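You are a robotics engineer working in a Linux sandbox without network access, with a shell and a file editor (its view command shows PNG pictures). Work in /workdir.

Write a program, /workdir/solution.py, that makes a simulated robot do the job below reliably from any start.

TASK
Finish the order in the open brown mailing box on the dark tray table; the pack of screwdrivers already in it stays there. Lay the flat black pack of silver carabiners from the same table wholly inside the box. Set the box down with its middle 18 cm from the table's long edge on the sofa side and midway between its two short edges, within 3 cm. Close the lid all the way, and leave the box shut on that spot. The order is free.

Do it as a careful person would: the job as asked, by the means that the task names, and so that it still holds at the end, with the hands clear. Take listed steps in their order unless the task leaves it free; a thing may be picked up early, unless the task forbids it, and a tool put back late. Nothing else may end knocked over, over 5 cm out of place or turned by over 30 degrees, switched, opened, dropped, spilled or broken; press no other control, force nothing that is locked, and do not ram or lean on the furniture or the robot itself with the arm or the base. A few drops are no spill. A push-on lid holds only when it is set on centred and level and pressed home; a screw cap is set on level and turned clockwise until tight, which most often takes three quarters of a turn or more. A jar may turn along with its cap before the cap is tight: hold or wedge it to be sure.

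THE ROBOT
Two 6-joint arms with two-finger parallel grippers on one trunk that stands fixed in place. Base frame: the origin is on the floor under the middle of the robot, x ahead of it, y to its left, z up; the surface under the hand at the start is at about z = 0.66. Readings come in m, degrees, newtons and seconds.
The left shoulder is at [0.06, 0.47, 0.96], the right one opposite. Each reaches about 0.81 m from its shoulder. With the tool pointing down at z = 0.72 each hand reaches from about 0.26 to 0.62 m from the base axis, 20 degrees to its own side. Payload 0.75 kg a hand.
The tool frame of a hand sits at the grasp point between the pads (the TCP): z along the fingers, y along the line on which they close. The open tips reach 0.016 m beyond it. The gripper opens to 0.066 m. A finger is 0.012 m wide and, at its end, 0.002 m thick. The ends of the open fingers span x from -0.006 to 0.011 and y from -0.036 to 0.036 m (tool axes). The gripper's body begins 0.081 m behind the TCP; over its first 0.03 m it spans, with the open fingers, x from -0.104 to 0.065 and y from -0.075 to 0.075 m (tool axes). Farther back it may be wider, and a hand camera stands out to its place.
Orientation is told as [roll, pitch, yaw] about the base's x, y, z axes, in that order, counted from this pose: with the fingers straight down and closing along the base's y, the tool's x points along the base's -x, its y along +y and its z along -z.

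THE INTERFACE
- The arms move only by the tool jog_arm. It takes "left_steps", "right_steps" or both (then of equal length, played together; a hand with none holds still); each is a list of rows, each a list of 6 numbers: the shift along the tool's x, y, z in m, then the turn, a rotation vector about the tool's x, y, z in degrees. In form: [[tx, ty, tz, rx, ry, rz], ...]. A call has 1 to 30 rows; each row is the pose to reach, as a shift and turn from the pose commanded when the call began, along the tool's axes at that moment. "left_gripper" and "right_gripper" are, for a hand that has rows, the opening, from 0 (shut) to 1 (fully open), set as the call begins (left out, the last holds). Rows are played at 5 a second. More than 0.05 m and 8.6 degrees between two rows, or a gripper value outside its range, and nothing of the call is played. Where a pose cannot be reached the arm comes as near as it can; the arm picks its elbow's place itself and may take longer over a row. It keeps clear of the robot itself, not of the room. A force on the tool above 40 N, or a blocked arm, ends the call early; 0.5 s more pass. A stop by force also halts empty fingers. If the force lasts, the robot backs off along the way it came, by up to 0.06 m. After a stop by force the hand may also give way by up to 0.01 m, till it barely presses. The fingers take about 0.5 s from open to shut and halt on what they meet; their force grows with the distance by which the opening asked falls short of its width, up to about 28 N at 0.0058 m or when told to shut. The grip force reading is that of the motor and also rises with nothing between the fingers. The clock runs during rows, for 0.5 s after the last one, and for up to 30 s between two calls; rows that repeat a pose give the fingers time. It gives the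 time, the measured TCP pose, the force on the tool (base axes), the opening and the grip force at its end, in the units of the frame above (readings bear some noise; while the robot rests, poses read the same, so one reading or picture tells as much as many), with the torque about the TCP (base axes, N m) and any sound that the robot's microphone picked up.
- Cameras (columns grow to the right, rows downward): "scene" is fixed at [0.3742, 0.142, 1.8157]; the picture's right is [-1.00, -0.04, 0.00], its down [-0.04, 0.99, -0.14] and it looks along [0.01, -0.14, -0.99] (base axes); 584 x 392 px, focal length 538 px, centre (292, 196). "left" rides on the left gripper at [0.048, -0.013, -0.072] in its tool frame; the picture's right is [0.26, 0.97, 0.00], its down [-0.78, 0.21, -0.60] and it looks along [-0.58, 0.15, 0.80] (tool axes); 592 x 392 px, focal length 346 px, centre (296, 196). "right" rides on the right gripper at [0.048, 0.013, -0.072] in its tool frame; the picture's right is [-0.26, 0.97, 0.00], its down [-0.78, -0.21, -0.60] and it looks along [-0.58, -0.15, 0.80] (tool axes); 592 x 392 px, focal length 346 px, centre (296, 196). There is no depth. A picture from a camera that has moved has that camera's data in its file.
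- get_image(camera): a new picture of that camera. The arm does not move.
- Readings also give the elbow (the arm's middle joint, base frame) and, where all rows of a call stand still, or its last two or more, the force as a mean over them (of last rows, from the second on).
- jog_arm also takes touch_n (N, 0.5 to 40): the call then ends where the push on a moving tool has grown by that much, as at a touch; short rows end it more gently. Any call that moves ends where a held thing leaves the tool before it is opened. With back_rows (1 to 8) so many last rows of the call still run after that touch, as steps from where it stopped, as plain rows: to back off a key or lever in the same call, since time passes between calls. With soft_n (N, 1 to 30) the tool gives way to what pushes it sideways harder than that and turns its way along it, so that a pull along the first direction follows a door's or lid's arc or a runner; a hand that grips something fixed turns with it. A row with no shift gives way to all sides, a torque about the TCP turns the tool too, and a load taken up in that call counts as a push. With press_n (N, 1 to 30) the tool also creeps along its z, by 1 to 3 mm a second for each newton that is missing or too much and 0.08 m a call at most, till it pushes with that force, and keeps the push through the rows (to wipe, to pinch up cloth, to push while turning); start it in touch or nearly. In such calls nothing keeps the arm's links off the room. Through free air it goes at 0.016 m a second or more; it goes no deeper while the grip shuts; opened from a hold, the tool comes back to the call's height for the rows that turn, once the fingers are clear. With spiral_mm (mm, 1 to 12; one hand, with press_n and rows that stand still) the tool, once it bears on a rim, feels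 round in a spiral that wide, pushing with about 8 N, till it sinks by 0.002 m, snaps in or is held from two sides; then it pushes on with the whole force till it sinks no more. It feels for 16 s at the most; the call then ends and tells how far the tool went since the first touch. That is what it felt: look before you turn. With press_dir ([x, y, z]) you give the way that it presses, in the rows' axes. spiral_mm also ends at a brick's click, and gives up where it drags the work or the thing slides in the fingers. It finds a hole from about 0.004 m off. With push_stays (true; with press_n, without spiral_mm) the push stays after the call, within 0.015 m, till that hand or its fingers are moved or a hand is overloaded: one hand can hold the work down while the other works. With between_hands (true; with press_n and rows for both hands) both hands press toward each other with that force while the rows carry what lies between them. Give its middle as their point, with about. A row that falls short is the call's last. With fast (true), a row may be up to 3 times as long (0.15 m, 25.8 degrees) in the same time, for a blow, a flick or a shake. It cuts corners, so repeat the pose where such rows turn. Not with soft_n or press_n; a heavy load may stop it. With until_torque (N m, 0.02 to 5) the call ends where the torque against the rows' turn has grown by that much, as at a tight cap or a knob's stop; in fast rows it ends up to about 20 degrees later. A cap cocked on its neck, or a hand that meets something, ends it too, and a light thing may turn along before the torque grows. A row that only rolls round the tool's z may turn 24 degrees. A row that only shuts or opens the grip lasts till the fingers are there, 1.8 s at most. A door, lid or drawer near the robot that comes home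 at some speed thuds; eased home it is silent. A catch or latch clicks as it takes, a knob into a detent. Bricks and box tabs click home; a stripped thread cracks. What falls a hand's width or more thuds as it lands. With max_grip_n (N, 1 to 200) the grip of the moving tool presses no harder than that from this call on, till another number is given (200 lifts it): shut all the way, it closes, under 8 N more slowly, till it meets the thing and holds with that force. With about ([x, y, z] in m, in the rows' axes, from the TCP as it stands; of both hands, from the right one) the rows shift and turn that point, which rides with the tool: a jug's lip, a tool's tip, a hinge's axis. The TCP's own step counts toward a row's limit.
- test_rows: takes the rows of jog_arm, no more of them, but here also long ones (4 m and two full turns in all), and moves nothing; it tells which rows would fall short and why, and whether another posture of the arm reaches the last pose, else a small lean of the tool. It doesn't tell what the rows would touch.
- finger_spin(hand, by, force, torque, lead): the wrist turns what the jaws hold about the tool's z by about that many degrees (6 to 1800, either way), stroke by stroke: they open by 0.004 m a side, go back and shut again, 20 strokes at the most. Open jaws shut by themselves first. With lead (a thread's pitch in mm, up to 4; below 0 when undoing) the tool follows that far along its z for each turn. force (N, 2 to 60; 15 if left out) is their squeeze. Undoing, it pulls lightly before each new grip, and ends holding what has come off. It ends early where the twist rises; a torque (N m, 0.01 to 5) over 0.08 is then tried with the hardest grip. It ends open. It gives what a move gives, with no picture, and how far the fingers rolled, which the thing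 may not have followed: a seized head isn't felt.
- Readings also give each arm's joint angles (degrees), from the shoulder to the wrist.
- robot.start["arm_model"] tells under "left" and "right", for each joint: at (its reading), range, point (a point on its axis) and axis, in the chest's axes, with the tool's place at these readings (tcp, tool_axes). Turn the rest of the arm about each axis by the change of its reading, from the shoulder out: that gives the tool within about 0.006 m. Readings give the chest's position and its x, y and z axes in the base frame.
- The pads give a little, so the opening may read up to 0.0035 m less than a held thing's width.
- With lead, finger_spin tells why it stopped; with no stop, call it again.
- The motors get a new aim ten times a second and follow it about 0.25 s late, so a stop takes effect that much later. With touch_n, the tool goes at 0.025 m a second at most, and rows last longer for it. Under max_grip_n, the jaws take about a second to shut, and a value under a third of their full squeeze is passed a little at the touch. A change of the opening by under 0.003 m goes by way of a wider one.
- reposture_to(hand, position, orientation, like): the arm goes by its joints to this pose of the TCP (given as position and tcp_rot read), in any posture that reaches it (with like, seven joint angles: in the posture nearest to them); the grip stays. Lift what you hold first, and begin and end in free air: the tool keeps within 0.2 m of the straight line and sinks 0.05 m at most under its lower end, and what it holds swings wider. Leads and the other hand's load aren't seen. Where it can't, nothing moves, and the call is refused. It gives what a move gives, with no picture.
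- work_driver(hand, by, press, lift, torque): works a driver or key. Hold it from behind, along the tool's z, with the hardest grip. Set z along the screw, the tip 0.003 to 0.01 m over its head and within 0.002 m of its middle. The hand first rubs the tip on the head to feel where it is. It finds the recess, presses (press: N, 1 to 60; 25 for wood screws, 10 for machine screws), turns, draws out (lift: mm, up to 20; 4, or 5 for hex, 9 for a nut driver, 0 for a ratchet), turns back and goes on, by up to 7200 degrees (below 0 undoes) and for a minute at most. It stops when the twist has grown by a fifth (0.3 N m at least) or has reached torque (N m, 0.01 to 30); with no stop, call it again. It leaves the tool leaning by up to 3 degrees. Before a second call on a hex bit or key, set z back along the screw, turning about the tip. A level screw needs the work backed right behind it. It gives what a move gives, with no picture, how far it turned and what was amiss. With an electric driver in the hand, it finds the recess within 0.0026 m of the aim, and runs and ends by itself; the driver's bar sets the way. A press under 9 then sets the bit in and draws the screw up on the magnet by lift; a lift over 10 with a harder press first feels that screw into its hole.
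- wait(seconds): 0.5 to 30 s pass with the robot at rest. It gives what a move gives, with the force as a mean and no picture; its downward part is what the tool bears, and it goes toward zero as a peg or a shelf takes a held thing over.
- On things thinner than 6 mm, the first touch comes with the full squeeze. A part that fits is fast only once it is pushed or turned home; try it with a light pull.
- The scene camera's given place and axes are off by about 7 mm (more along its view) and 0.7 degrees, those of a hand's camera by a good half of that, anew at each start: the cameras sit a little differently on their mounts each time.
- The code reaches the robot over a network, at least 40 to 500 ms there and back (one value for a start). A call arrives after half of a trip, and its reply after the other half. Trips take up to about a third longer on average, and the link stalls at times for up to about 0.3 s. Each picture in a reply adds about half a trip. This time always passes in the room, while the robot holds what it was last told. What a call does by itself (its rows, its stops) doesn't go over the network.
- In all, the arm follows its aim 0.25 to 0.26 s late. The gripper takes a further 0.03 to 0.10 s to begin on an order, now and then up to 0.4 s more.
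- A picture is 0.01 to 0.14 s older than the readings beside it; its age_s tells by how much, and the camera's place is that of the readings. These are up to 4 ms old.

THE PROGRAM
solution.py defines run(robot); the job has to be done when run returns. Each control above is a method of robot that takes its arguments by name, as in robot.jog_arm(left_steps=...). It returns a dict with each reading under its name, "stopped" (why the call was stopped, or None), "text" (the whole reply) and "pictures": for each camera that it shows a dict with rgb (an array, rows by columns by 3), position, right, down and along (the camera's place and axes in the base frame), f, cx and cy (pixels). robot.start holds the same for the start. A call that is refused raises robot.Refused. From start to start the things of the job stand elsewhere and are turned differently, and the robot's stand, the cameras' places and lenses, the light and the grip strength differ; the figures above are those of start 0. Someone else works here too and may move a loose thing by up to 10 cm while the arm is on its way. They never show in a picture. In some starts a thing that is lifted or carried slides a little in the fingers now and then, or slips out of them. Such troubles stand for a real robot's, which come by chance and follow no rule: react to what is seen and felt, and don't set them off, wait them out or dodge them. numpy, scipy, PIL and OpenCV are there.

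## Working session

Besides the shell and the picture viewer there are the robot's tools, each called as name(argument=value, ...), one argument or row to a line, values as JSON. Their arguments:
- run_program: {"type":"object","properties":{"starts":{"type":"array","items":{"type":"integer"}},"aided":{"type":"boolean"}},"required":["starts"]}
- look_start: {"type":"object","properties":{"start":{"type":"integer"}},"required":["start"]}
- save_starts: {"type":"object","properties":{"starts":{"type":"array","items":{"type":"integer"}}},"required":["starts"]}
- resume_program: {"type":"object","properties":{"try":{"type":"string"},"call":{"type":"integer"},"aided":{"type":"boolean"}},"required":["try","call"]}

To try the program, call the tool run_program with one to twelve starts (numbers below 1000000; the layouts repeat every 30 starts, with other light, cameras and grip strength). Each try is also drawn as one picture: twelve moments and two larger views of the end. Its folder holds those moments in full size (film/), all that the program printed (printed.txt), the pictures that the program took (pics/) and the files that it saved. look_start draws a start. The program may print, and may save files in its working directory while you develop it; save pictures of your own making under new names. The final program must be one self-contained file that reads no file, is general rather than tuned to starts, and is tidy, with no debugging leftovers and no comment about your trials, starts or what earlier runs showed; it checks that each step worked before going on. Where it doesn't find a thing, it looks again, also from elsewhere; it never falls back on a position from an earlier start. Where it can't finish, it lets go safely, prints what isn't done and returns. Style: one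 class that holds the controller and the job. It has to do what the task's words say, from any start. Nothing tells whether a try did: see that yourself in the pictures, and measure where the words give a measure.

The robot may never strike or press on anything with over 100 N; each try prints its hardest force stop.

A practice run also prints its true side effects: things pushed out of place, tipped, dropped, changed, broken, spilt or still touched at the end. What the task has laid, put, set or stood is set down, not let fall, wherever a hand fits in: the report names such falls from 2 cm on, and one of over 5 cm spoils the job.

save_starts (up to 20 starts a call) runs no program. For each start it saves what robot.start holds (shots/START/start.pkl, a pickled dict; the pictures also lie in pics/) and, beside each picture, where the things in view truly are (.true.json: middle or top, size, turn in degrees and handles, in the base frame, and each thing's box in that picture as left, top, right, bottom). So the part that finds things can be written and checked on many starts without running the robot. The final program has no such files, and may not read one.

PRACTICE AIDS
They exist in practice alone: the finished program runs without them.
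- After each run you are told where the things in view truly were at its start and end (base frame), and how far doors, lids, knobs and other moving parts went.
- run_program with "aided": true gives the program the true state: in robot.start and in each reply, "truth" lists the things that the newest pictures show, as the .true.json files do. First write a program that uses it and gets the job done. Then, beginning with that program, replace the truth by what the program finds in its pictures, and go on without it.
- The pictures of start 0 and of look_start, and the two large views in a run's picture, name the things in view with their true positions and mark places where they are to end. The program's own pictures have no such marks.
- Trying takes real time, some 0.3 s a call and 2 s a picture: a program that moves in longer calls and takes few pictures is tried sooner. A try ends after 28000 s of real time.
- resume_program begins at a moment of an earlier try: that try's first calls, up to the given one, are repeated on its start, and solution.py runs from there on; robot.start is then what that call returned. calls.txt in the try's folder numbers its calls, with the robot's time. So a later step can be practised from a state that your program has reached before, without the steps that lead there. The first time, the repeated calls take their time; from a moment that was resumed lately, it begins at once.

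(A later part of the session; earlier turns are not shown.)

```bash
cd /workdir/dev; ls; wc -l src/*.py; cat src/a_head.py src/b_vision.py
```

```text
c1.py
c2.py
c3.py
c4.py
c5.py
c6.py
c7.py
c8.py
c9.py
chk.py
common.py
e1.py
e10.py
e2.py
e3.py
e4.py
e5.py
e6.py
e7.py
e8.py
e9.py
f.sh
final.py
final_v1.py
fing.pkl
g.py
h1.py
hm.py
j1.py
j2.py
j3.py
j4.py
j5.py
jl.py
k1.py
kin.py
l.py
lay.py
lib0.py
lines.pkl
m1.py
m2.py
m3.py
mk.sh
mont.py
off.py
p1.py
packs.pkl
packs2.pkl
packs3.pkl
q.py
r1.py
rect1.py
s.py
src
src_old1
src_old2
src_old3
sub.py
t1.py
t2.py
t3.py
t3b.py
t3c.py
t5.py
t6.py
t7.py
v.py
vis0.py
w1.py
w2.py
w3.py
z1.pkl
z1.py
   98 src/a_head.py
  330 src/b_vision.py
  170 src/c_motion.py
  140 src/d_plan.py
  389 src/e_job.py
   67 src/spy.py
 1194 total
"""Lay the carabiner pack in the mailing box, bring the box to its spot on the tray table and close it.

The pack is too flat to grasp where it lies, so it is slid until its header stands out over the table's end. There it
is pinched, carried over the box, stood on its far end inside and let down on a finger. The box is slid with the
fingertips, and its lid is tipped over and pressed home. Things are found by fitting their outlines to the pictures,
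and are looked for again after each step.
"""
from contextlib import suppress
from itertools import chain, product

import cv2
import numpy as np
from numpy.linalg import inv, norm
from scipy.spatial.transform import Rotation as Rot

HANDS = ('right', 'left')
SIDE = {'left': 1, 'right': -1}
UPPER_ARM, FOREARM, WRIST = 0.306, 0.300, 0.200
FULL_OPENING, TIP = 0.066, 0.016
DOWN = np.diag([-1.0, 1.0, -1.0, 1.0])
FLANGE = Rot.from_matrix([[0, 0, 1], [0, 1, 0], [-1, 0, 0]])
# Reading less command of each joint after it has turned backward (first row) or forward.
JOINT_LAG = np.radians([[0.15, 2.1, 0.7, 0.3, 0.3, 0.3], [-0.1, -0.1, -0.4, -0.3, -0.4, -0.3]])
JOINT_LIMITS = np.array([(-170, -175, 31, -168, 9, -170), (170, -12, 158, 168, 122, 170)])


def shift(x=0.0, y=0.0, z=0.0):
    pose = np.eye(4)
    pose[:3, 3] = x, y, z
    return pose


def turn(x=0.0, y=0.0, z=0.0):
    """Pose turned by a rotation vector in degrees."""
    pose = np.eye(4)
    pose[:3, :3] = Rot.from_rotvec([x, y, z], degrees=True).as_matrix()
    return pose


def place(pose):
    return pose[..., :3, 3]


def yaw(pose):
    return np.degrees(np.arctan2(pose[1, 0], pose[0, 0]))


def flat(pose):
    """A pose without its height and tilt."""
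    return shift(*place(pose)[:2]) @ turn(z=np.degrees(np.arctan2(-pose[0, 1], pose[1, 1])))


def tilt(pose):
    return np.degrees(np.arccos(np.clip(pose[2, 2], -1, 1)))


def unit(vectors):
    return vectors / norm(vectors, axis=-1, keepdims=True)


def apply(poses, points):
    """Points (n, 3) carried by one pose or by a stack of poses."""
    return points @ np.swapaxes(poses[..., :3, :3], -1, -2) + poses[..., None, :3, 3]


def apart(a, b):
    """Distance and angle between two poses."""
    return norm(place(a) - place(b)), np.degrees(Rot.from_matrix(a[:3, :3].T @ b[:3, :3]).magnitude())


def near(a, b, distance, angle):
    return (np.array(apart(a, b)) < [distance, angle]).all()


def line(poses, step=0.02, swing=6.0):
    """Evenly spaced poses along straight lines through the given ones, without the first."""
    out = []
    for a, b in zip(poses, poses[1:]):
        move = place(b) - place(a)
        spin = Rot.from_matrix(a[:3, :3].T @ b[:3, :3]).as_rotvec(degrees=True)
        count = int(max(norm(move) / step, norm(spin) / swing)) + 1
        out += [shift(*move * t) @ a @ turn(*spin * t) for t in np.arange(1, count + 1) / count]
    return np.array(out)


def tightness(room):
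    """Cost of having only so much room (m)."""
    return np.exp(-np.maximum(room, -0.1) / 0.004)


def fingertips(heading, lean, roll=0.0):
    """Tool pose with the fingertips at the origin, pointing down and by lean toward a heading."""
    return turn(z=heading) @ turn(y=-lean) @ turn(z=roll) @ DOWN @ shift(-0.003, 0, -TIP)


FLIP = turn(z=180)
REST = {hand: shift(0.24, 0.5 * SIDE[hand], 1.1) @ DOWN for hand in HANDS}
LOOKOUT = {hand: shift(0.24, 0.17 * SIDE[hand], 1.1) @ turn(z=-20 * SIDE[hand]) @ turn(y=15) @ DOWN for hand in HANDS}

# Table frame: middle of the top, x toward the sofa. Box frame: middle of the bottom, x toward the hinge.
TABLE_Z, TABLE_HALF, TABLE_THICKNESS = 0.66, (0.20, 0.30), 0.02
TABLE_OUTLINE = np.array([(x * side, y * side, 0) for side in (1, -1)
                          for x, y in ((0.11, -0.3), (0.2, -0.21), (0.2, 0.21), (0.11, 0.3))])
BOX_HALF, BOX_HEIGHT, WALL = (0.0925, 0.1725), 0.088, 0.004
LID_LENGTH, LID_FLAP, LID_OPEN = 0.19, 0.03, 100.0
# The way of the fingertips that tip the lid over: its angle, and their distance behind it.
TIPPING = ((LID_OPEN, 0.042), (85, 0.01), (70, 0.006), (55, 0.006))
# Where the box's middle is to end, and how far from the table's middle it may go meanwhile.
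SPOT, BOX_RANGE = shift(TABLE_HALF[0] - 0.18), (0.145, 0.17)
# Pack frame: middle of the card, y toward its header.
PACK_HALF = (0.081, 0.1095)
# Light rings on it (carabiners, welds): x, y and radius of one bend, y and radius of the other, width, height.
PACK_RINGS = np.array([(-46, 33.3, 15.7, -14.7, 8.3, 9.1, 6.9), (5, 39.6, 13.2, -0.6, 6.3, 7.8, 4.6),
                       (49.7, 40.5, 11.3, 8.2, 5.9, 6, 4.5), (-53.5, -55.1, 9.7, -80.9, 9.7, 6.6, 4.2),
                       (-9.8, -49.1, 11.3, -80.7, 11.3, 8.2, 4.9), (40.4, -37.2, 13.8, -79.2, 13.8, 9.8, 6.3),
                       (-18, 1, 4.4, 1, 4.4, 2, 3), (17.4, -19.4, 4.4, -19.4, 4.4, 2, 2.5)]) / 1000
# Light bars on it (border, stripes, price tag, nut of the big link): two ends, width, height.
PACK_BARS = np.array([(-79.2, -100, -79.2, 100, 3.6, 1), (79.2, -100, 79.2, 100, 3.6, 1),
                      (-72, 107.7, 72, 107.7, 3.6, 1), (-72, -107.7, 72, -107.7, 3.6, 1),
                      (-72, 79.6, 72, 79.6, 3.3, 1), (-72, -101.3, 72, -101.3, 4.8, 1),
                      (-66, 90.6, -45, 90.6, 10.2, 1), (25.9, -67, 25.9, -49, 10.5, 13)]) / 1000
# Its centre of mass, and the pose, end for end, in which it looks much the same.
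PACK_WEIGHT, TWIN = np.array([(0, -0.024, 0)]), shift(y=-0.04) @ FLIP
# Where it can be taken to slide it: x, y and width of a blister to pinch, or no width for a flat place to press on.
HOOKS = ((0.005, 0.018, 0.031), (-0.046, 0.004, 0.036), (0.0497, 0.026, 0.027),
         *[(x, y, 0) for x in (-0.05, 0.05) for y in (-0.075, 0.075)])
# Its end is pinched with the fingertips at this y; the hand is turned by TWIST to keep off the lid.
EDGE_Y, TWIST = 0.068, 12
# Its way into the box: y and height of its far end, slope and roll. One corner goes in first.
ENTRY = ((-0.130, 0.150, 28, 24), (-0.135, 0.085, 28, 24), (-0.148, 0.045, 30, 4), (-0.152, 0.008, 30, 0))
# The way of the lower fingertip from there, as it lets the near end down: y, height and lean.
LET_DOWN = ((0.040, 0.052, 45), (0.058, 0.042, 32), (0.088, 0.042, 27), (0.095, 0.13, 32))
# Places (x, y, turn) at the table's left end where the pack lies safely with its header out over the edge.
EDGE_SPOTS = ((-0.11, 0.257, 0), (-0.11, 0.257, -12), (-0.125, 0.226, 33))
# The free way before the fingertips meet a wall of the box, and the highest risk accepted for a hand's pose.
RUN_UP, MAX_RISK = 0.03, 12
# The plate that carries the arms, as lowest and highest corner in the base frame.
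PLATFORM = np.array([(-0.3, -0.6, 0.773), (0.18, 0.6, 0.833)])
# Outlines of the open fingers as the right hand's camera sees them, in the tool frame.
FINGER_OUTLINES = np.array([[(17.3, -44.8, -20.3), (10.7, -28.9, 13.7), (0.5, -31.0, 17.5), (-12.1, -33.5, -27.2)],
                            [(-9.1, 33.8, -34.4), (3.5, 30.6, 8.4), (9.5, 32.6, 15.5), (15.8, 45.0, -14.6)]]) / 1000
# A finger as balls: how far outside its pad, z and radius.
FINGER_BALLS = ((0.002, 0.011, 0.005), (0.005, -0.012, 0.009), (0.008, -0.035, 0.012), (0.014, -0.06, 0.018))
# The gripper behind its fingers as balls (x, y, z, radius) in the tool frame.
HAND_BALLS = np.array([(x, y, -96, 16) for x in (-12, 12) for y in (-62, -31, 0, 31, 62)]
                      + [(-82, 0, -112, 33), (-40, 0, -112, 20), (52, 13, -78, 14), (52, -13, -78, 14),
                         (0, 0, -145, 35), (0, 0, -200, 40)]) / 1000


def corners(half, z=0.0):
    return np.array([(1, -1, 1), (1, 1, 1), (-1, 1, 1), (-1, -1, 1)]) * [*half, z]


def on_table(points):
    """How far points of the table frame lie inside its edge."""
    x, y = abs(points[..., 0]), abs(points[..., 1])
    return np.min([TABLE_HALF[0] - x, TABLE_HALF[1] - y, (TABLE_OUTLINE[2].sum() - x - y) / np.sqrt(2)], axis=0)


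def pack_edge(packs):
    outline = corners(PACK_HALF)
    return apply(packs, np.vstack(np.linspace(outline, np.roll(outline, 1, 0), 15)))


def intrusion(box, pack):
    """How far the pack reaches into the box's footprint."""
    return (BOX_HALF - abs(pack_edge(inv(box) @ pack)[:, :2])).min(1).max()


def overlap(box, packs):
    """How far a pack in these poses has to move toward the robot to pass the box's front wall."""
    points = pack_edge(inv(box) @ packs)
    past = np.maximum(abs(points[..., 1]) - BOX_HALF[1] - 0.01, 0)
    return (points[..., 0] + BOX_HALF[0] + 0.014 - past).max(-1)


def hand_balls(opening):
    """The whole gripper as balls in the tool frame."""
    fingers = [(0.004, side * (opening / 2 + out), z, radius) for side in (1, -1) for out, z, radius in FINGER_BALLS]
    return np.vstack([fingers, HAND_BALLS])


def edge_hold(hand, y=EDGE_Y, z=0.0, lean=90.0, twist=TWIST):
    """Tool pose with the fingers one above the other at the +y end of a pack."""
    side = SIDE[hand]
    return shift(-side * 0.018, y, z) @ fingertips(side * twist - 90, lean, side * 90)


def entry_poses(hand, box, stops=ENTRY):
    """Poses of a pack on its way into the box, with its +y end toward a hand."""
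    return np.array([box @ turn(z=90 - 90 * SIDE[hand]) @ shift(0, y, z) @ turn(x=slope) @ turn(y=-SIDE[hand] * roll)
                     @ shift(y=PACK_HALF[1]) for y, z, slope, roll in stops])


def let_down_paths(hand, box):
    """Paths of the open hand that let the pack down and leave the box, rolled less or more toward the robot."""
    side = SIDE[hand]
    return np.array([[box @ turn(z=90 - 90 * side) @ shift(z=z) @ turn(y=-side * roll) @ edge_hold(hand, y, 0, lean)
                      @ shift(y=-side * FULL_OPENING / 2) for y, z, lean in LET_DOWN] for roll in (0, 7, 14)])


def project(picture, points):
    seen = (points - picture['position']) @ np.array([picture['right'], picture['down'], picture['along']]).T
    return seen[..., :2] / np.maximum(seen[..., 2:], 1e-3) * picture['f'] + [picture['cx'] - 0.5, picture['cy'] - 0.5]


def sample(image, pixels):
    return cv2.remap(image, pixels.astype(np.float32), None, cv2.INTER_LINEAR, borderValue=np.nan)


def brightness(picture):
    return np.log(picture['rgb'].max(-1).astype(np.float32) + 20)


def lightness(picture):
    """Low for things as dark as the table, high for all others; thin highlights are left out."""
    image = cv2.morphologyEx(brightness(picture), cv2.MORPH_OPEN, np.ones((3, 3)))
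    return 0.5 * np.tanh(3 * (image - np.percentile(image[~picture['hidden']], 75) + 0.6))


def brownness(picture):
    red, _, blue = cv2.split(picture['rgb'].astype(np.float32))
    return np.log(np.maximum(red - blue, 0) + 25)


def cardboard(picture):
    """Like brownness, but lower for a deep orange such as the floor's."""
    red, _, blue = cv2.split(picture['rgb'].astype(np.float32))
    return np.log(np.clip(red - blue, 0, 1.3 * blue) + 20)


def colourfulness(picture):
    """Low for the dark grey of the fingers."""
    rgb = cv2.GaussianBlur(picture['rgb'].astype(np.float32), (0, 0), 0.7)
    return 0.6 * np.log(np.maximum(np.ptp(rgb, axis=2), 8) + np.maximum(rgb.max(2) - 70, 0) + 12)


def smooth(picture, image, sigma):
    """Blurred image, NaN where the robot is in the way."""
    return np.where(picture['hidden'], np.nan, cv2.GaussianBlur(image, (0, 0), max(0.5, sigma)))


def edge_pairs(outline, eye, gap, step):
    """Points to the left and to the right of an outline as it is seen from eye, as an array (2, n, 3)."""
    points, normals = [], []
    for a, b in zip(outline, outline[1:]):
        count = max(4, int(norm(b - a) / step))
        points.append(a + (b - a) * (np.arange(count)[:, None] + 0.5) / count)
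        normals.append(unit(np.cross(eye - points[-1], b - a)))
    return np.vstack(points) + np.vstack(normals) * np.array([gap, -gap])[:, None, None]


def silhouette(outline, height, sides, eye, gap):
    """Points just inside and just outside the silhouette of some sides of an upright prism."""
    pairs = []
    for side in sides:
        ends = np.roll(outline, -side, 0)[:2]
        turned_away = np.cross(ends[1] - ends[0], eye - ends[0])[2] > 0
        pairs.append(edge_pairs(ends + [0, 0, height * turned_away], eye, gap, 0.006))
    return np.hstack(pairs)


def platform_marks(eye, gap):
    """Pairs of a light and a dark point that show the platform. The other *_marks do so for their things."""
    low, high = PLATFORM
    outline = np.where(corners((1, 1)) > 0, high, low)
    return silhouette(outline, high[2] - low[2], [0], eye, gap)[::-1]


def table_marks(eye, gap):
    return silhouette(TABLE_OUTLINE - [0, 0, TABLE_THICKNESS], TABLE_THICKNESS, range(8), eye, gap)[::-1]


def wall_marks(eye, gap):
    return silhouette(corners(BOX_HALF), BOX_HEIGHT, range(1, 4), eye, gap)


def box_marks(eye, gap):
    rim = np.roll(corners(np.subtract(BOX_HALF, WALL / 2), BOX_HEIGHT), -1, 0)
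    middle = edge_pairs(rim, eye, 0, 0.008)[0]
    return np.hstack([wall_marks(eye, gap), *[[middle, side] for side in edge_pairs(rim, eye, gap + WALL / 2, 0.008)]])


def shut_box_marks(eye, gap):
    return silhouette(corners(BOX_HALF), BOX_HEIGHT + WALL, range(4), eye, gap)


def pack_marks(eye, gap):
    strokes = []
    for x, y1, r1, y2, r2, width, z in PACK_RINGS:
        angle = np.linspace(0, 2 * np.pi, 121)
        upper = np.sin(angle) * (y1 - y2) >= r2 - r1 - 1e-9
        radius = np.where(upper, r1, r2)
        ring = np.c_[x + radius * np.cos(angle), np.where(upper, y1, y2) + radius * np.sin(angle), z + 0 * angle]
        length = np.r_[0, np.cumsum(norm(np.diff(ring, axis=0), axis=1))]
        ring = np.transpose([np.interp(np.arange(0, length[-1], 0.003), length, column) for column in ring.T])
        strokes.append((ring, unit(np.cross(np.roll(ring, -1, 0) - np.roll(ring, 1, 0), eye - ring)), width))
    for x1, y1, x2, y2, width, z in PACK_BARS:
        bar = np.linspace((x1, y1, z), (x2, y2, z), int(np.hypot(x2 - x1, y2 - y1) / 0.005) + 2)
        strokes.append((bar, unit(np.array([y1 - y2, x2 - x1, 0])), width))
    return np.hstack([[points + side * normal * max(width / 2 - gap, 0), points + side * normal * (width / 2 + gap)]
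                      for points, normal, width in strokes for side in (1, -1)])


def search(score, start, spread, rounds=12, count=240):
    """The vector with the best score near a start, by repeated sampling around the best ones so far."""
    random = np.random.default_rng(0)
    mean = best = start
    scatter = np.diag(np.square(spread))
    for _ in range(rounds):
        tries = np.vstack([best, mean, random.multivariate_normal(mean, scatter, count)])
        top = tries[np.argsort(-score(tries))[:count // 8]]
        scatter = 0.35 * scatter + 0.65 * (top - mean).T @ (top - mean) / len(top)
        best, mean = top[0], top.mean(0)
    return best


def fit(picture, image, marks, pose, spread, gaps=(0.005, 0.003, 0.0015)):
    """Move a pose (spread: m along and degrees about its axes) until its marks match the image.

    Returns the pose, the mean contrast of the marks in view (1 at best) and the share of them in view.
    """
    def moved(offsets):
        offsets = offsets * spread
        steps = np.tile(np.eye(4), (len(offsets), 1, 1))
        steps[:, :3, 3], steps[:, :3, :3] = offsets[:, :3], Rot.from_rotvec(offsets[:, 3:], degrees=True).as_matrix()
        return pose @ steps

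    def contrast(offsets):
        light, dark = np.hsplit(sample(blurred, project(picture, apply(moved(offsets), np.vstack(pairs)))), 2)
        return np.tanh(2 * (light - dark))

    def score(offsets):
        return np.nansum(contrast(offsets), 1) - 0.1 * np.square(offsets).sum(1)

    offset, pixel = np.zeros((1, 6)), norm(picture['position'] - place(pose)) / picture['f']
    for stage, gap in enumerate(np.maximum(gaps, pixel)):
        blurred = smooth(picture, image, 0.45 * gap / pixel)
        pairs = marks(apply(inv(moved(offset)[0]), picture['position'])[0], gap)
        offset = search(score, offset[0], np.repeat([0.35, 0.55], 3) ** stage)[None]
    values = contrast(offset)
    seen = np.isfinite(values)
    return moved(offset)[0], np.nansum(values) / max(seen.sum(), 1), seen.mean()


def find(picture, image, marks, plane, reach, yaws, cell, spread):
    """Up to three fits, the best first, of a thing that lies in the xy plane of a pose and within reach of it."""
    eye = apply(inv(plane), picture['position'])[0]
    rim, cells = int(norm(marks(eye, 2 * cell), axis=2).max() * 1.15 / cell) + 3, int(reach / cell)
    x, y = np.meshgrid(*[np.arange(-cells - rim, cells + rim + 1) * cell] * 2)
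    blurred = smooth(picture, image, 0.35 * cell * picture['f'] / norm(eye))
    view = sample(blurred, project(picture, apply(plane, np.dstack([x, y, 0 * x]))))
    seen = np.isfinite(view).astype(np.float32)
    fine, wide = (cv2.GaussianBlur(np.nan_to_num(view), (0, 0), s) / (cv2.GaussianBlur(seen, (0, 0), s) + 1e-4)
                  for s in (0.9, 3.5))
    view = np.tanh(3 * (fine - wide)) * seen
    matches = []
    for angle in yaws:
        pattern = np.zeros((2 * rim + 1,) * 2, np.float32)
        for points, sign in zip(apply(turn(z=angle), marks(apply(turn(z=-angle), eye)[0], 1.5 * cell)), (1, -1)):
            points = eye + (points - eye) * eye[2] / (eye[2] - points[:, 2:])
            column, row = np.clip(np.round(points[:, :2].T / cell).astype(int) + rim, 0, 2 * rim)
            np.add.at(pattern, (row, column), sign)
        _, value, _, at = cv2.minMaxLoc(cv2.matchTemplate(view, cv2.GaussianBlur(pattern, (0, 0), 0.7), cv2.TM_CCORR))
        matches.append((value, plane @ shift(*(np.array(at) - cells) * cell) @ turn(z=angle)))
    poses = []
    for _, pose in sorted(matches, key=lambda match: -match[0]):
        if len(poses) < 3 and not any(near(pose, other, 0.02, 13) for other in poses):
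            poses.append(pose)
    return ranked(fit(picture, image, marks, pose, spread, np.array([2.2, 1.1, 0.5]) * cell) for pose in poses)


def ranked(fits):
    return sorted(fits, key=lambda item: -item[1] * item[2])


def hide(picture, points):
    """The picture with the convex shape of some points left out."""
    hull = cv2.convexHull(project(picture, points).astype(np.int32))
    return dict(picture, hidden=cv2.fillConvexPoly(picture['hidden'].astype(np.uint8), hull, 1) > 0)


def lid_pose(box, angle):
    """Frame in the middle of the hinge; the lid reaches along its -x and has its outside toward +z."""
    return box @ shift(BOX_HALF[0], 0, BOX_HEIGHT) @ turn(y=angle)


def find_table_and_box(picture):
    """Fits of the table and of the open box on it."""
    light, pairs = lightness(picture), []
    for box in find(picture, (brownness(picture) + light) / 2, wall_marks, shift(0.45, 0, TABLE_Z), 0.55,
                    range(-66, 67, 3), 0.005, (0.008, 0.008, 0.004, 0, 0, 2)):
        body = [apply(box[0], corners(np.add(BOX_HALF, 0.008), z)) for z in (0, BOX_HEIGHT)]
        lid_edge = apply(lid_pose(box[0], LID_OPEN) @ shift(-LID_LENGTH), corners((0.01, BOX_HALF[1] + 0.008), 0.01))
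        table = find(hide(picture, np.vstack([*body, lid_edge])), light, table_marks, box[0], 0.22, range(-45, 46, 3),
                     0.005, (0.008, 0.008, 0.008, 0, 0, 2))[0]
        pairs.append((table, box))
    return max(pairs, key=lambda pair: pair[0][1] + pair[1][1])


def onto_table(picture, pose):
    """The shift along the line of sight that brings a pose to the table's height."""
    view = place(pose) - picture['position']
    return view * (TABLE_Z - pose[2, 3]) / view[2]


def platform_shift(picture):
    """How far ahead of its true place a picture shows the platform's edge."""
    platform, score, _ = fit(picture, brownness(picture), platform_marks, np.eye(4), (0.015, 0, 0, 0, 0, 1),
                             (0.015, 0.006, 0.002))
    return platform[0, 3] + 0.005 if score > 0.15 and abs(platform[0, 3]) < 0.045 else 0.0


def registered(picture, table):
    """The picture with its camera turned so that it shows the table in a known pose."""
    eye = picture['position']
    for seen, score, _ in find(picture, lightness(picture), table_marks, table, 0.08, range(-9, 10, 3), 0.005,
                               (0.008, 0.008, 0.008, 2.5, 2.5, 2)):
        step = Rot.align_vectors(*(unit(apply(pose, TABLE_OUTLINE) - eye) for pose in (table, seen)))[0]
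        if score > 0.3 and np.degrees(step.magnitude()) < 9:
            return dict(picture, **{axis: step.apply(picture[axis]) for axis in ('right', 'down', 'along')})
    return picture


def cover(picture, box):
    """How brown the box looks from above."""
    points = np.array(list(product(np.linspace(-0.07, 0.07, 15), np.linspace(-0.15, 0.15, 31), [BOX_HEIGHT])))
    return np.nanmedian(sample(brownness(picture), project(picture, apply(box, points))[None]))
```

```bash
cd /workdir/dev; cat src/e_job.py
```

```text
    def go(self, hand, poses, step=0.012, **options):
        """Lead the tool along straight lines through some poses."""
        return self.follow(hand, line([self.tool(hand), *poses], step, 350 * step), **options)

    def park(self):
        for hand in HANDS:
            if apart(self.tool(hand), REST[hand])[0] > 0.05:
                if not any(self.travel(hand, REST[hand]) for _ in range(4)):
                    raise Unfinished(f'the {hand} hand could not get clear')
                self.take_up(hand)

    def views(self):
        """Pictures of the whole table: two from the scene camera, then one from each hand."""
        self.park()
        for _ in range(2):
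            yield self.look('scene')
        for hand in HANDS:
            self.follow(hand, self.swing(hand, [self.tool(hand), LOOKOUT[hand]]), **{hand + '_gripper': 1})
            picture = self.look(hand)
            self.take_up(hand)
            yield registered(picture, self.table)

    def locate(self, name, **options):
        """Look for a thing until it is found, and give the picture that shows it."""
        finder = {'table': self.find_table, 'box': self.find_box, 'pack': self.find_pack}[name]
        for picture in self.views():
            if finder(picture, **options):
                return picture
        raise Unfinished(f'the {name} was not found')

    def find_table(self, picture):
        """Find the table and the box with the scene camera. A weak match counts once a hand's camera confirms it."""
        table, box = find_table_and_box(picture)
        self.note('table', table[0], table[1], box[1])
        if picture['camera'] != 'scene':
            return table[1] > 0.45 and near(table[0], self.table, 0.06, 8)
        error = onto_table(picture, table[0])
        error[0] -= platform_shift(dict(picture, position=picture['position'] + error, hidden=False))
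        self.mount['scene'] = self.mount['scene'] + error
        self.table = shift(*error) @ table[0]
        self.box = shift(*error[:2], TABLE_Z - box[0][2, 3]) @ box[0]
        return min(table[1], box[1]) > 0.45

    def find_box(self, picture, marks=None):
        marks = marks or (box_marks if self.lid_open else shut_box_marks)
        image, spread = cardboard(picture), (0.008, 0.008, 0, 0, 0, 2)
        fits = [fit(picture, image, marks, self.box, spread, (0.008, 0.004, 0.002)),
                *find(picture, image, marks, self.box, 0.16, range(-30, 31, 3), 0.003, spread)]
        pose, score, share = ranked(fits)[0]
        self.note('box', pose, score, share)
        if score < 0.36 or share < 0.3 or on_table(place(inv(self.table) @ pose)) < 0.01:
            return False
        self.box = pose
        return True

    def box_stayed(self):
        """Whether a glimpse past the arm shows the box where it was. One that a clear view has disproved is ignored."""
        before = self.box
        self.find_box(self.look('scene'))
        glimpse, self.box = self.box, before
        if any(near(glimpse, pose, 0.02, 6) for pose in (before, *self.alarms)):
            return True
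        self.alarms = [glimpse]
        return False

    def find_pack(self, picture):
        """Look for the pack flat on the table, and at any slant in, on or against the box."""
        image, yaws, spread = brightness(picture), range(0, 360, 4), (0.005, 0.005, 0.015, 9, 9, 2)
        fits = find(picture, image, pack_marks, self.table, 0.33, yaws, 0.002, (0.005, 0.005, 0, 0, 0, 2))
        fits += [fit(picture, image, pack_marks, fits[0][0] @ step, spread) for step in (np.eye(4), TWIN)]
        pose, score, share = ranked(fits)[0]
        if score < 0.45 or intrusion(self.box, pose) > -0.01:
            fits += find(picture, image, pack_marks, self.box @ shift(z=0.04), 0.26, yaws, 0.002, spread)
            pose, score, share = ranked(fits)[0]
        self.note('pack', pose, score, share)
        if score < 0.23 or share < 0.4:
            return False
        lying = shift(z=TABLE_Z) @ flat(shift(*onto_table(picture, pose)) @ pose)
        self.pack = lying if intrusion(self.box, lying) < (0.025 if tilt(pose) < 18 else -0.025) else pose
        return True

    def sight_pack(self, camera, expected):
        """The pack's pose as a camera sees it near an expected one, or None."""
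        picture = self.look(camera)
        image = brightness(picture)
        spread = (0.005, 0.005, 0.001, 3, 3, 2.5) if camera == 'scene' else (0.005, 0.005, 0.006, 2.5, 2.5, 2.5)
        guesses = (find(picture, image, pack_marks, expected @ shift(z=z), 0.06, range(-20, 21, 4), 0.002, spread)[0][0]
                   for z in (0, 0.012, -0.012))
        fits = []
        for guess in chain([expected], guesses):
            fits.append(fit(picture, image, pack_marks, guess, spread, (0.004, 0.002, 0.001)))
            if fits[-1][1] > 0.44:
                break
        pose, score, share = ranked(fits)[0]
        self.note('sight', pose, score, share, camera)
        return pose if score > 0.27 and share > 0.2 else None

    def straddle(self, hand, hold):
        """Guided by the hand's camera, set the open fingertips on the card astride a blister.

        False if the pack may have been moved: a wide offset from the scene camera's view is trusted once it repeats.
        """
        views = np.array([shift(z=0.1) @ self.pack @ hold @ shift(back) for back in (0.07, 0.04, 0)])
        self.travel(hand, views[(self.risk(hand, views) + [0, 0.3, 0.6]).argmin()])
        seen = self.pack
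        for height in (0.035, 0.017):
            seen = self.sight_pack(hand, seen)
            if seen is None or not near(seen @ hold, self.pack @ hold, 0.05, 15):
                return False
            self.settle(hand, seen @ shift(z=height) @ hold, 0.002)
        known, self.offset[hand] = self.offset[hand], place(seen @ hold - self.pack @ hold)
        self.note('offset', self.offset[hand])
        if min(norm(self.offset[hand]), norm(self.offset[hand] - known)) > 0.02:
            return False
        self.go(hand, [seen @ shift(z=0.003) @ hold], 0.003, free=False)
        return True

    def drag_pack(self, route):
        """Slide the pack along as much of a route as one hand can reach, by a blister or under the fingertips."""
        hand, hold, width, route = self.plan_drag(route)
        self.missed.append((hand, width))
        opening = width + 0.015 if width else 0
        self.grip(hand, opening)
        if not width:
            if self.travel(hand, shift(z=0.022) @ self.pack @ hold):
                self.bear_down(hand, 5)
                self.follow(hand, route @ inv(self.pack) @ self.tool(hand), free=False, press_n=5)
        elif self.straddle(hand, hold):
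            pinched = abs(self.grip(hand, 0) - width) < 0.007
            if pinched and self.follow(hand, route @ inv(self.pack) @ self.tool(hand), free=False):
                self.missed.clear()
            self.grip(hand, opening)
        self.go(hand, [shift(z=0.04) @ self.tool(hand)], free=bool(width))

    def holding(self, hand):
        return 0.0005 < self.state[hand + '_opening'] < 0.017

    def pick_up(self, hand):
        """Reach under the header where it stands out over the table's edge, raise it and pinch it."""
        self.grip(hand, FULL_OPENING)
        self.travel(hand, self.pack @ edge_hold(hand, 0.13, 0.1, 50, 2))
        seen, hold = self.sight_pack(hand, self.pack), edge_hold(hand)
        if seen is None or apart(seen @ hold, self.pack @ hold)[0] > 0.05 or not self.box_stayed():
            return False
        self.note('offset', place(seen @ hold - self.pack @ hold))
        pack = shift(*place(seen @ hold - self.pack @ hold)) @ self.pack
        before, under, raised, pinched = (pack @ edge_hold(hand, y, z, 69) for y, z in (
            (0.14, 0.004), (EDGE_Y - 0.002, 0.004), (EDGE_Y - 0.005, 0.03), (EDGE_Y - 0.008, 0.06)))
        if (self.go(hand, [shift(z=0.07) @ before, before, under], 0.016)
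                and self.go(hand, [raised], 0.004, free=False)):
            self.go(hand, [pinched], 0.007, free=False, **{hand + '_gripper': 0})
            if self.holding(hand):
                return True
            self.go(hand, [under], 0.007, free=False, **{hand + '_gripper': 1})
        back = shift(*place(before - under)) @ self.tool(hand)
        self.go(hand, [back, shift(z=0.1) @ back])
        return False

    def lift(self, hand):
        """Raise the pack until its far end is above the box's rim, clear of the platform."""
        raised = shift(z=0.14) @ self.tool(hand)
        outline = apply(self.pack, corners(PACK_HALF))
        away = max(0, PLATFORM[1, 0] + 0.04 - outline[:, 0].min())
        return self.go(hand, [shift(z=-0.05) @ raised, shift(away) @ raised], 0.02) and self.holding(hand)

    def let_down(self, hand, path):
        """Open the hand under the standing pack's near end, lower that on the finger and draw out."""
        self.grip(hand, FULL_OPENING)
        self.peek('scene', 'open')
        self.go(hand, path[:-1], 0.007, free=False)
        self.go(hand, path[-1:])

    def put_back(self, hand, pack):
        """Lay the held pack down on the table, in a pose with its +y end toward the hand."""
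        frame = pack @ inv(flat(entry_poses(hand, np.eye(4))[-1]))
        standing = entry_poses(hand, frame)[-1] @ edge_hold(hand)
        self.go(hand, [shift(z=0.13) @ standing], 0.02)
        self.go(hand, [standing], 0.008, free=False)
        self.let_down(hand, shift(z=-0.028) @ let_down_paths(hand, frame)[0])

    def align(self, hand, flip):
        """Steer the held pack over the box by the scene camera. Gives the pose of the box to aim for, or None."""
        hold, aim, far_end = edge_hold(hand), self.box, shift(y=-PACK_HALF[1])
        stop = np.array(ENTRY[:1])
        for _ in range(6):
            wanted = entry_poses(hand, self.box, stop)[0]
            if not (self.go(hand, entry_poses(hand, aim, stop) @ hold, 0.02) and self.holding(hand)):
                break
            seen = self.sight_pack('scene', wanted @ flip)
            if seen is None:
                stop = stop - [0, 0, 3, 8]
                continue
            seen, goal = flat(seen @ flip @ far_end), flat(wanted @ far_end)
            aim = goal @ inv(seen) @ flat(self.tool(hand) @ inv(hold) @ far_end) @ inv(goal) @ self.box
            self.note('aim', inv(goal) @ seen, inv(self.box) @ aim)
            if not near(aim, self.box, 0.05, 18):
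                break
            if near(seen, goal, 0.012, 4):
                return aim
        return None

    def lay_in(self, hand, flip):
        """Stand the far end of the held pack in the box, and let the near end down."""
        aim = self.align(hand, flip)
        if aim is None:
            return
        entry = entry_poses(hand, aim) @ edge_hold(hand)
        if not (self.go(hand, entry[:3], 0.008) and self.holding(hand)):
            self.go(hand, entry[:1])
            return
        self.go(hand, entry[3:], 0.005, free=False)
        paths = let_down_paths(hand, self.box)
        offset = shift(*place(entry[-1] - entry_poses(hand, self.box)[-1] @ edge_hold(hand)))
        self.let_down(hand, offset @ paths[self.risk(hand, paths).max(1).argmin()])

    def hand_over(self, giver, taker):
        """The other hand pinches the foot of the held pack, and the first one lets go."""
        meeting = self.meeting(giver, taker)
        if not self.go(giver, [meeting @ edge_hold(giver)], 0.02):
            return False
        self.grip(taker, FULL_OPENING)
        self.travel(taker, meeting @ FLIP @ edge_hold(taker, 0.14, 0.1, 50, 2))
        seen = self.sight_pack(taker, meeting)
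        if seen is None or not self.holding(giver):
            return False
        before, around = (seen @ FLIP @ edge_hold(taker, y, 0.006) for y in (0.145, EDGE_Y))
        if self.go(taker, [shift(z=0.05) @ before, before, around], 0.016):
            self.grip(taker, 0)
            self.peek('scene', 'both')
        free = giver if self.holding(taker) else taker
        self.grip(free, FULL_OPENING)
        self.go(free, [self.tool(free) @ shift(z=-0.08)])
        return self.travel(free, REST[free]) and self.holding(taker)

    def carry_pack(self, picker, layer):
        """Take the pack from the table's edge into the box; put it back if that cannot be done."""
        try:
            if self.pick_up(picker) and self.lift(picker):
                if picker == layer:
                    self.lay_in(layer, np.eye(4))
                elif self.hand_over(picker, layer):
                    self.lay_in(layer, FLIP)
        finally:
            for hand in filter(self.holding, HANDS):
                inland = self.route(self.pack @ shift(y=-0.09))[-1]
                self.put_back(hand, inland if hand == picker else inland @ FLIP)

    def next_step(self):
        """Take the next step toward getting the pack into the box."""
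        if self.pack[2, 3] > TABLE_Z + 0.025 or tilt(self.pack) > 12:
            return self.drag_pack(self.route_off_rim())
        picker, spot = self.plan_pick()
        tip = place(inv(self.table) @ self.pack @ edge_hold(picker) @ shift(z=TIP))
        self.note('step', picker, inv(self.table) @ spot, inv(self.table) @ self.pack, on_table(tip))
        if on_table(tip) > -0.013 or apart(self.pack, spot)[1] > 15 or self.pick_risk(picker, self.pack) > MAX_RISK:
            route = self.route(spot)
            lack = 0.035 - on_table(apply(inv(self.table) @ route[len(route) // 4:], PACK_WEIGHT)).min()
            room = BOX_RANGE[0] - (inv(self.table) @ self.box)[0, 3]
            if lack > 0 and room > 0.012:
                return self.shove(0, min(lack + 0.015, room))
            return self.drag_pack(route)
        (cost, move), layer = self.plan_laying(picker), picker
        if cost > MAX_RISK:
            layer = HANDS[picker == HANDS[0]]
            cost, move = self.plan_laying(layer)
        self.note('lay', cost, layer, move)
        if cost > MAX_RISK:
            raise Unfinished('the inside of the box is out of reach')
        if any(move):
            axis = np.abs(move).argmax()
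            return self.shove(axis, move[axis])
        return self.carry_pack(picker, layer)

    def is_packed(self):
        """Whether the pack is within the box, allowing for the camera's errors, but less so if it stands steeply."""
        outline = apply(inv(self.box) @ self.pack, corners(PACK_HALF))
        leeway = (0.013, 0.025, 0.018) if tilt(self.pack) < 17 else (0.01, 0.015, WALL)
        return (abs(outline) < np.add((*BOX_HALF, BOX_HEIGHT), leeway)).all()

    def fill_box(self):
        for _ in range(16):
            self.locate('box')
            self.locate('pack')
            if self.is_packed():
                return
            self.next_step()
        raise Unfinished('the pack would not go into the box')

    def shove(self, axis, distance):
        """Slide the box along one of its axes, and note by how much the push fell short."""
        cost, hand, start = self.plan_shove(axis, distance)
        self.note('shove', cost, hand, axis, distance)
        if cost > 4 * MAX_RISK:
            raise Unfinished('the box is out of reach')
        way, kind = self.box[:3, axis] * np.sign(distance), (hand, axis, distance > 0)
        slack = self.slack.get(kind, 0)
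        start = shift(*way * slack) @ start
        self.grip(hand, FULL_OPENING)
        pushed = False
        if self.travel(hand, shift(z=0.06) @ start) and self.box_stayed():
            pushed = self.go(hand, [start], 0.005) and self.tool(hand)[2, 3] < start[2, 3] + 0.014
            if pushed:
                self.go(hand, [shift(*way * (abs(distance) + RUN_UP)) @ start], 0.007, free=False)
                self.box = shift(*way * abs(distance)) @ self.box
            else:
                slack -= 0.012
            back = shift(*-way * 0.012) @ self.tool(hand)
            self.go(hand, [back, shift(z=0.06) @ back])
        expected = self.box
        self.locate('box')
        self.slack[kind] = np.clip(slack + pushed * way @ place(expected - self.box), -0.025, 0.02)

    def move_box(self, spot):
        """Slide the box until its middle is on a spot."""
        for tolerance in (0.016, *np.linspace(0.011, 0.021, 10)):
            error = place(inv(self.box) @ spot)[:2]
            self.note('error', error)
            if norm(error) < tolerance:
                return
            axis = abs(error).argmax()
            self.shove(axis, error[axis])
        raise Unfinished('the box would not go to its spot')

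    def tip_lid(self):
        """Push the open lid from behind until it falls and covers the pack."""
        uncovered = cover(self.locate('box'), self.box)
        for _ in range(4):
            hand, path = self.plan_lid()
            self.grip(hand, 0)
            if self.travel(hand, path[0]) and self.box_stayed():
                if self.settle(hand, path[1], 0.005):
                    self.go(hand, path[2:], 0.008, free=False)
                self.go(hand, [self.tool(hand) @ shift(z=-0.06)])
            if cover(self.locate('box', marks=shut_box_marks), self.box) > uncovered + 0.5:
                self.lid_open = False
                return
        raise Unfinished('the lid would not come down')

    def press(self, x, height):
        """Ease the shut fingertips down to a height over the box and press. Gives the height where they stop."""
        spot = self.box @ shift(x, 0, BOX_HEIGHT + 0.05)
        options = [(hand, spot @ fingertips(heading, lean), (lean / 50) ** 2)
                   for hand, heading, lean in product(HANDS, range(-135, 136, 45), (0, 12, 24, 36))]
        hand, above, _ = min(options, key=lambda option: self.risk(*option[:2], opening=0, spare=0.03) + option[2]
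                             + apart(option[1], self.tool(option[0]))[0])
        self.grip(hand, 0)
        self.travel(hand, above)
        self.go(hand, [shift(z=height - spot[2, 3]) @ above], 0.002, free=False)
        self.bear_down(hand, 10)
        height = (self.tool(hand) @ shift(0.003, 0, TIP))[2, 3]
        self.go(hand, [above], free=False)
        self.note('press', height - TABLE_Z)
        return height

    def close_lid(self):
        """Tip the lid over, and press its front edge until it is as low as its hinge."""
        self.tip_lid()
        for tolerance in (0.003, 0.004, 0.006):
            hinge = self.press(0.06, TABLE_Z + BOX_HEIGHT + 0.025)
            front = self.press(-0.067, hinge - 0.006)
            self.locate('box')
            if -0.016 < front - hinge < tolerance:
                return
        raise Unfinished('the lid would not go all the way down')

    def prepare(self):
        """Take the arms out of the view, check their cameras and find the table with the box."""
        for hand in HANDS:
            self.follow(hand, self.swing(hand, [self.tool(hand), REST[hand]]), free=False)
            self.take_up(hand)
            self.calibrate(hand)
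        self.locate('table')

    def run(self):
        open_items = ['lay the carabiners in the box', 'close the lid', 'set the box on its spot', 'clear the hands']
        try:
            self.prepare()
            self.fill_box()
            del open_items[0]
            self.move_box(self.closing_spot())
            self.close_lid()
            del open_items[0]
            self.move_box(self.table @ SPOT)
            del open_items[0]
            self.park()
        except (Unfinished, self.robot.Refused) as reason:
            print(f'Stopped: {reason}. Not done: {"; ".join(open_items)}.')
            with suppress(Unfinished, self.robot.Refused):
                self.park()
```

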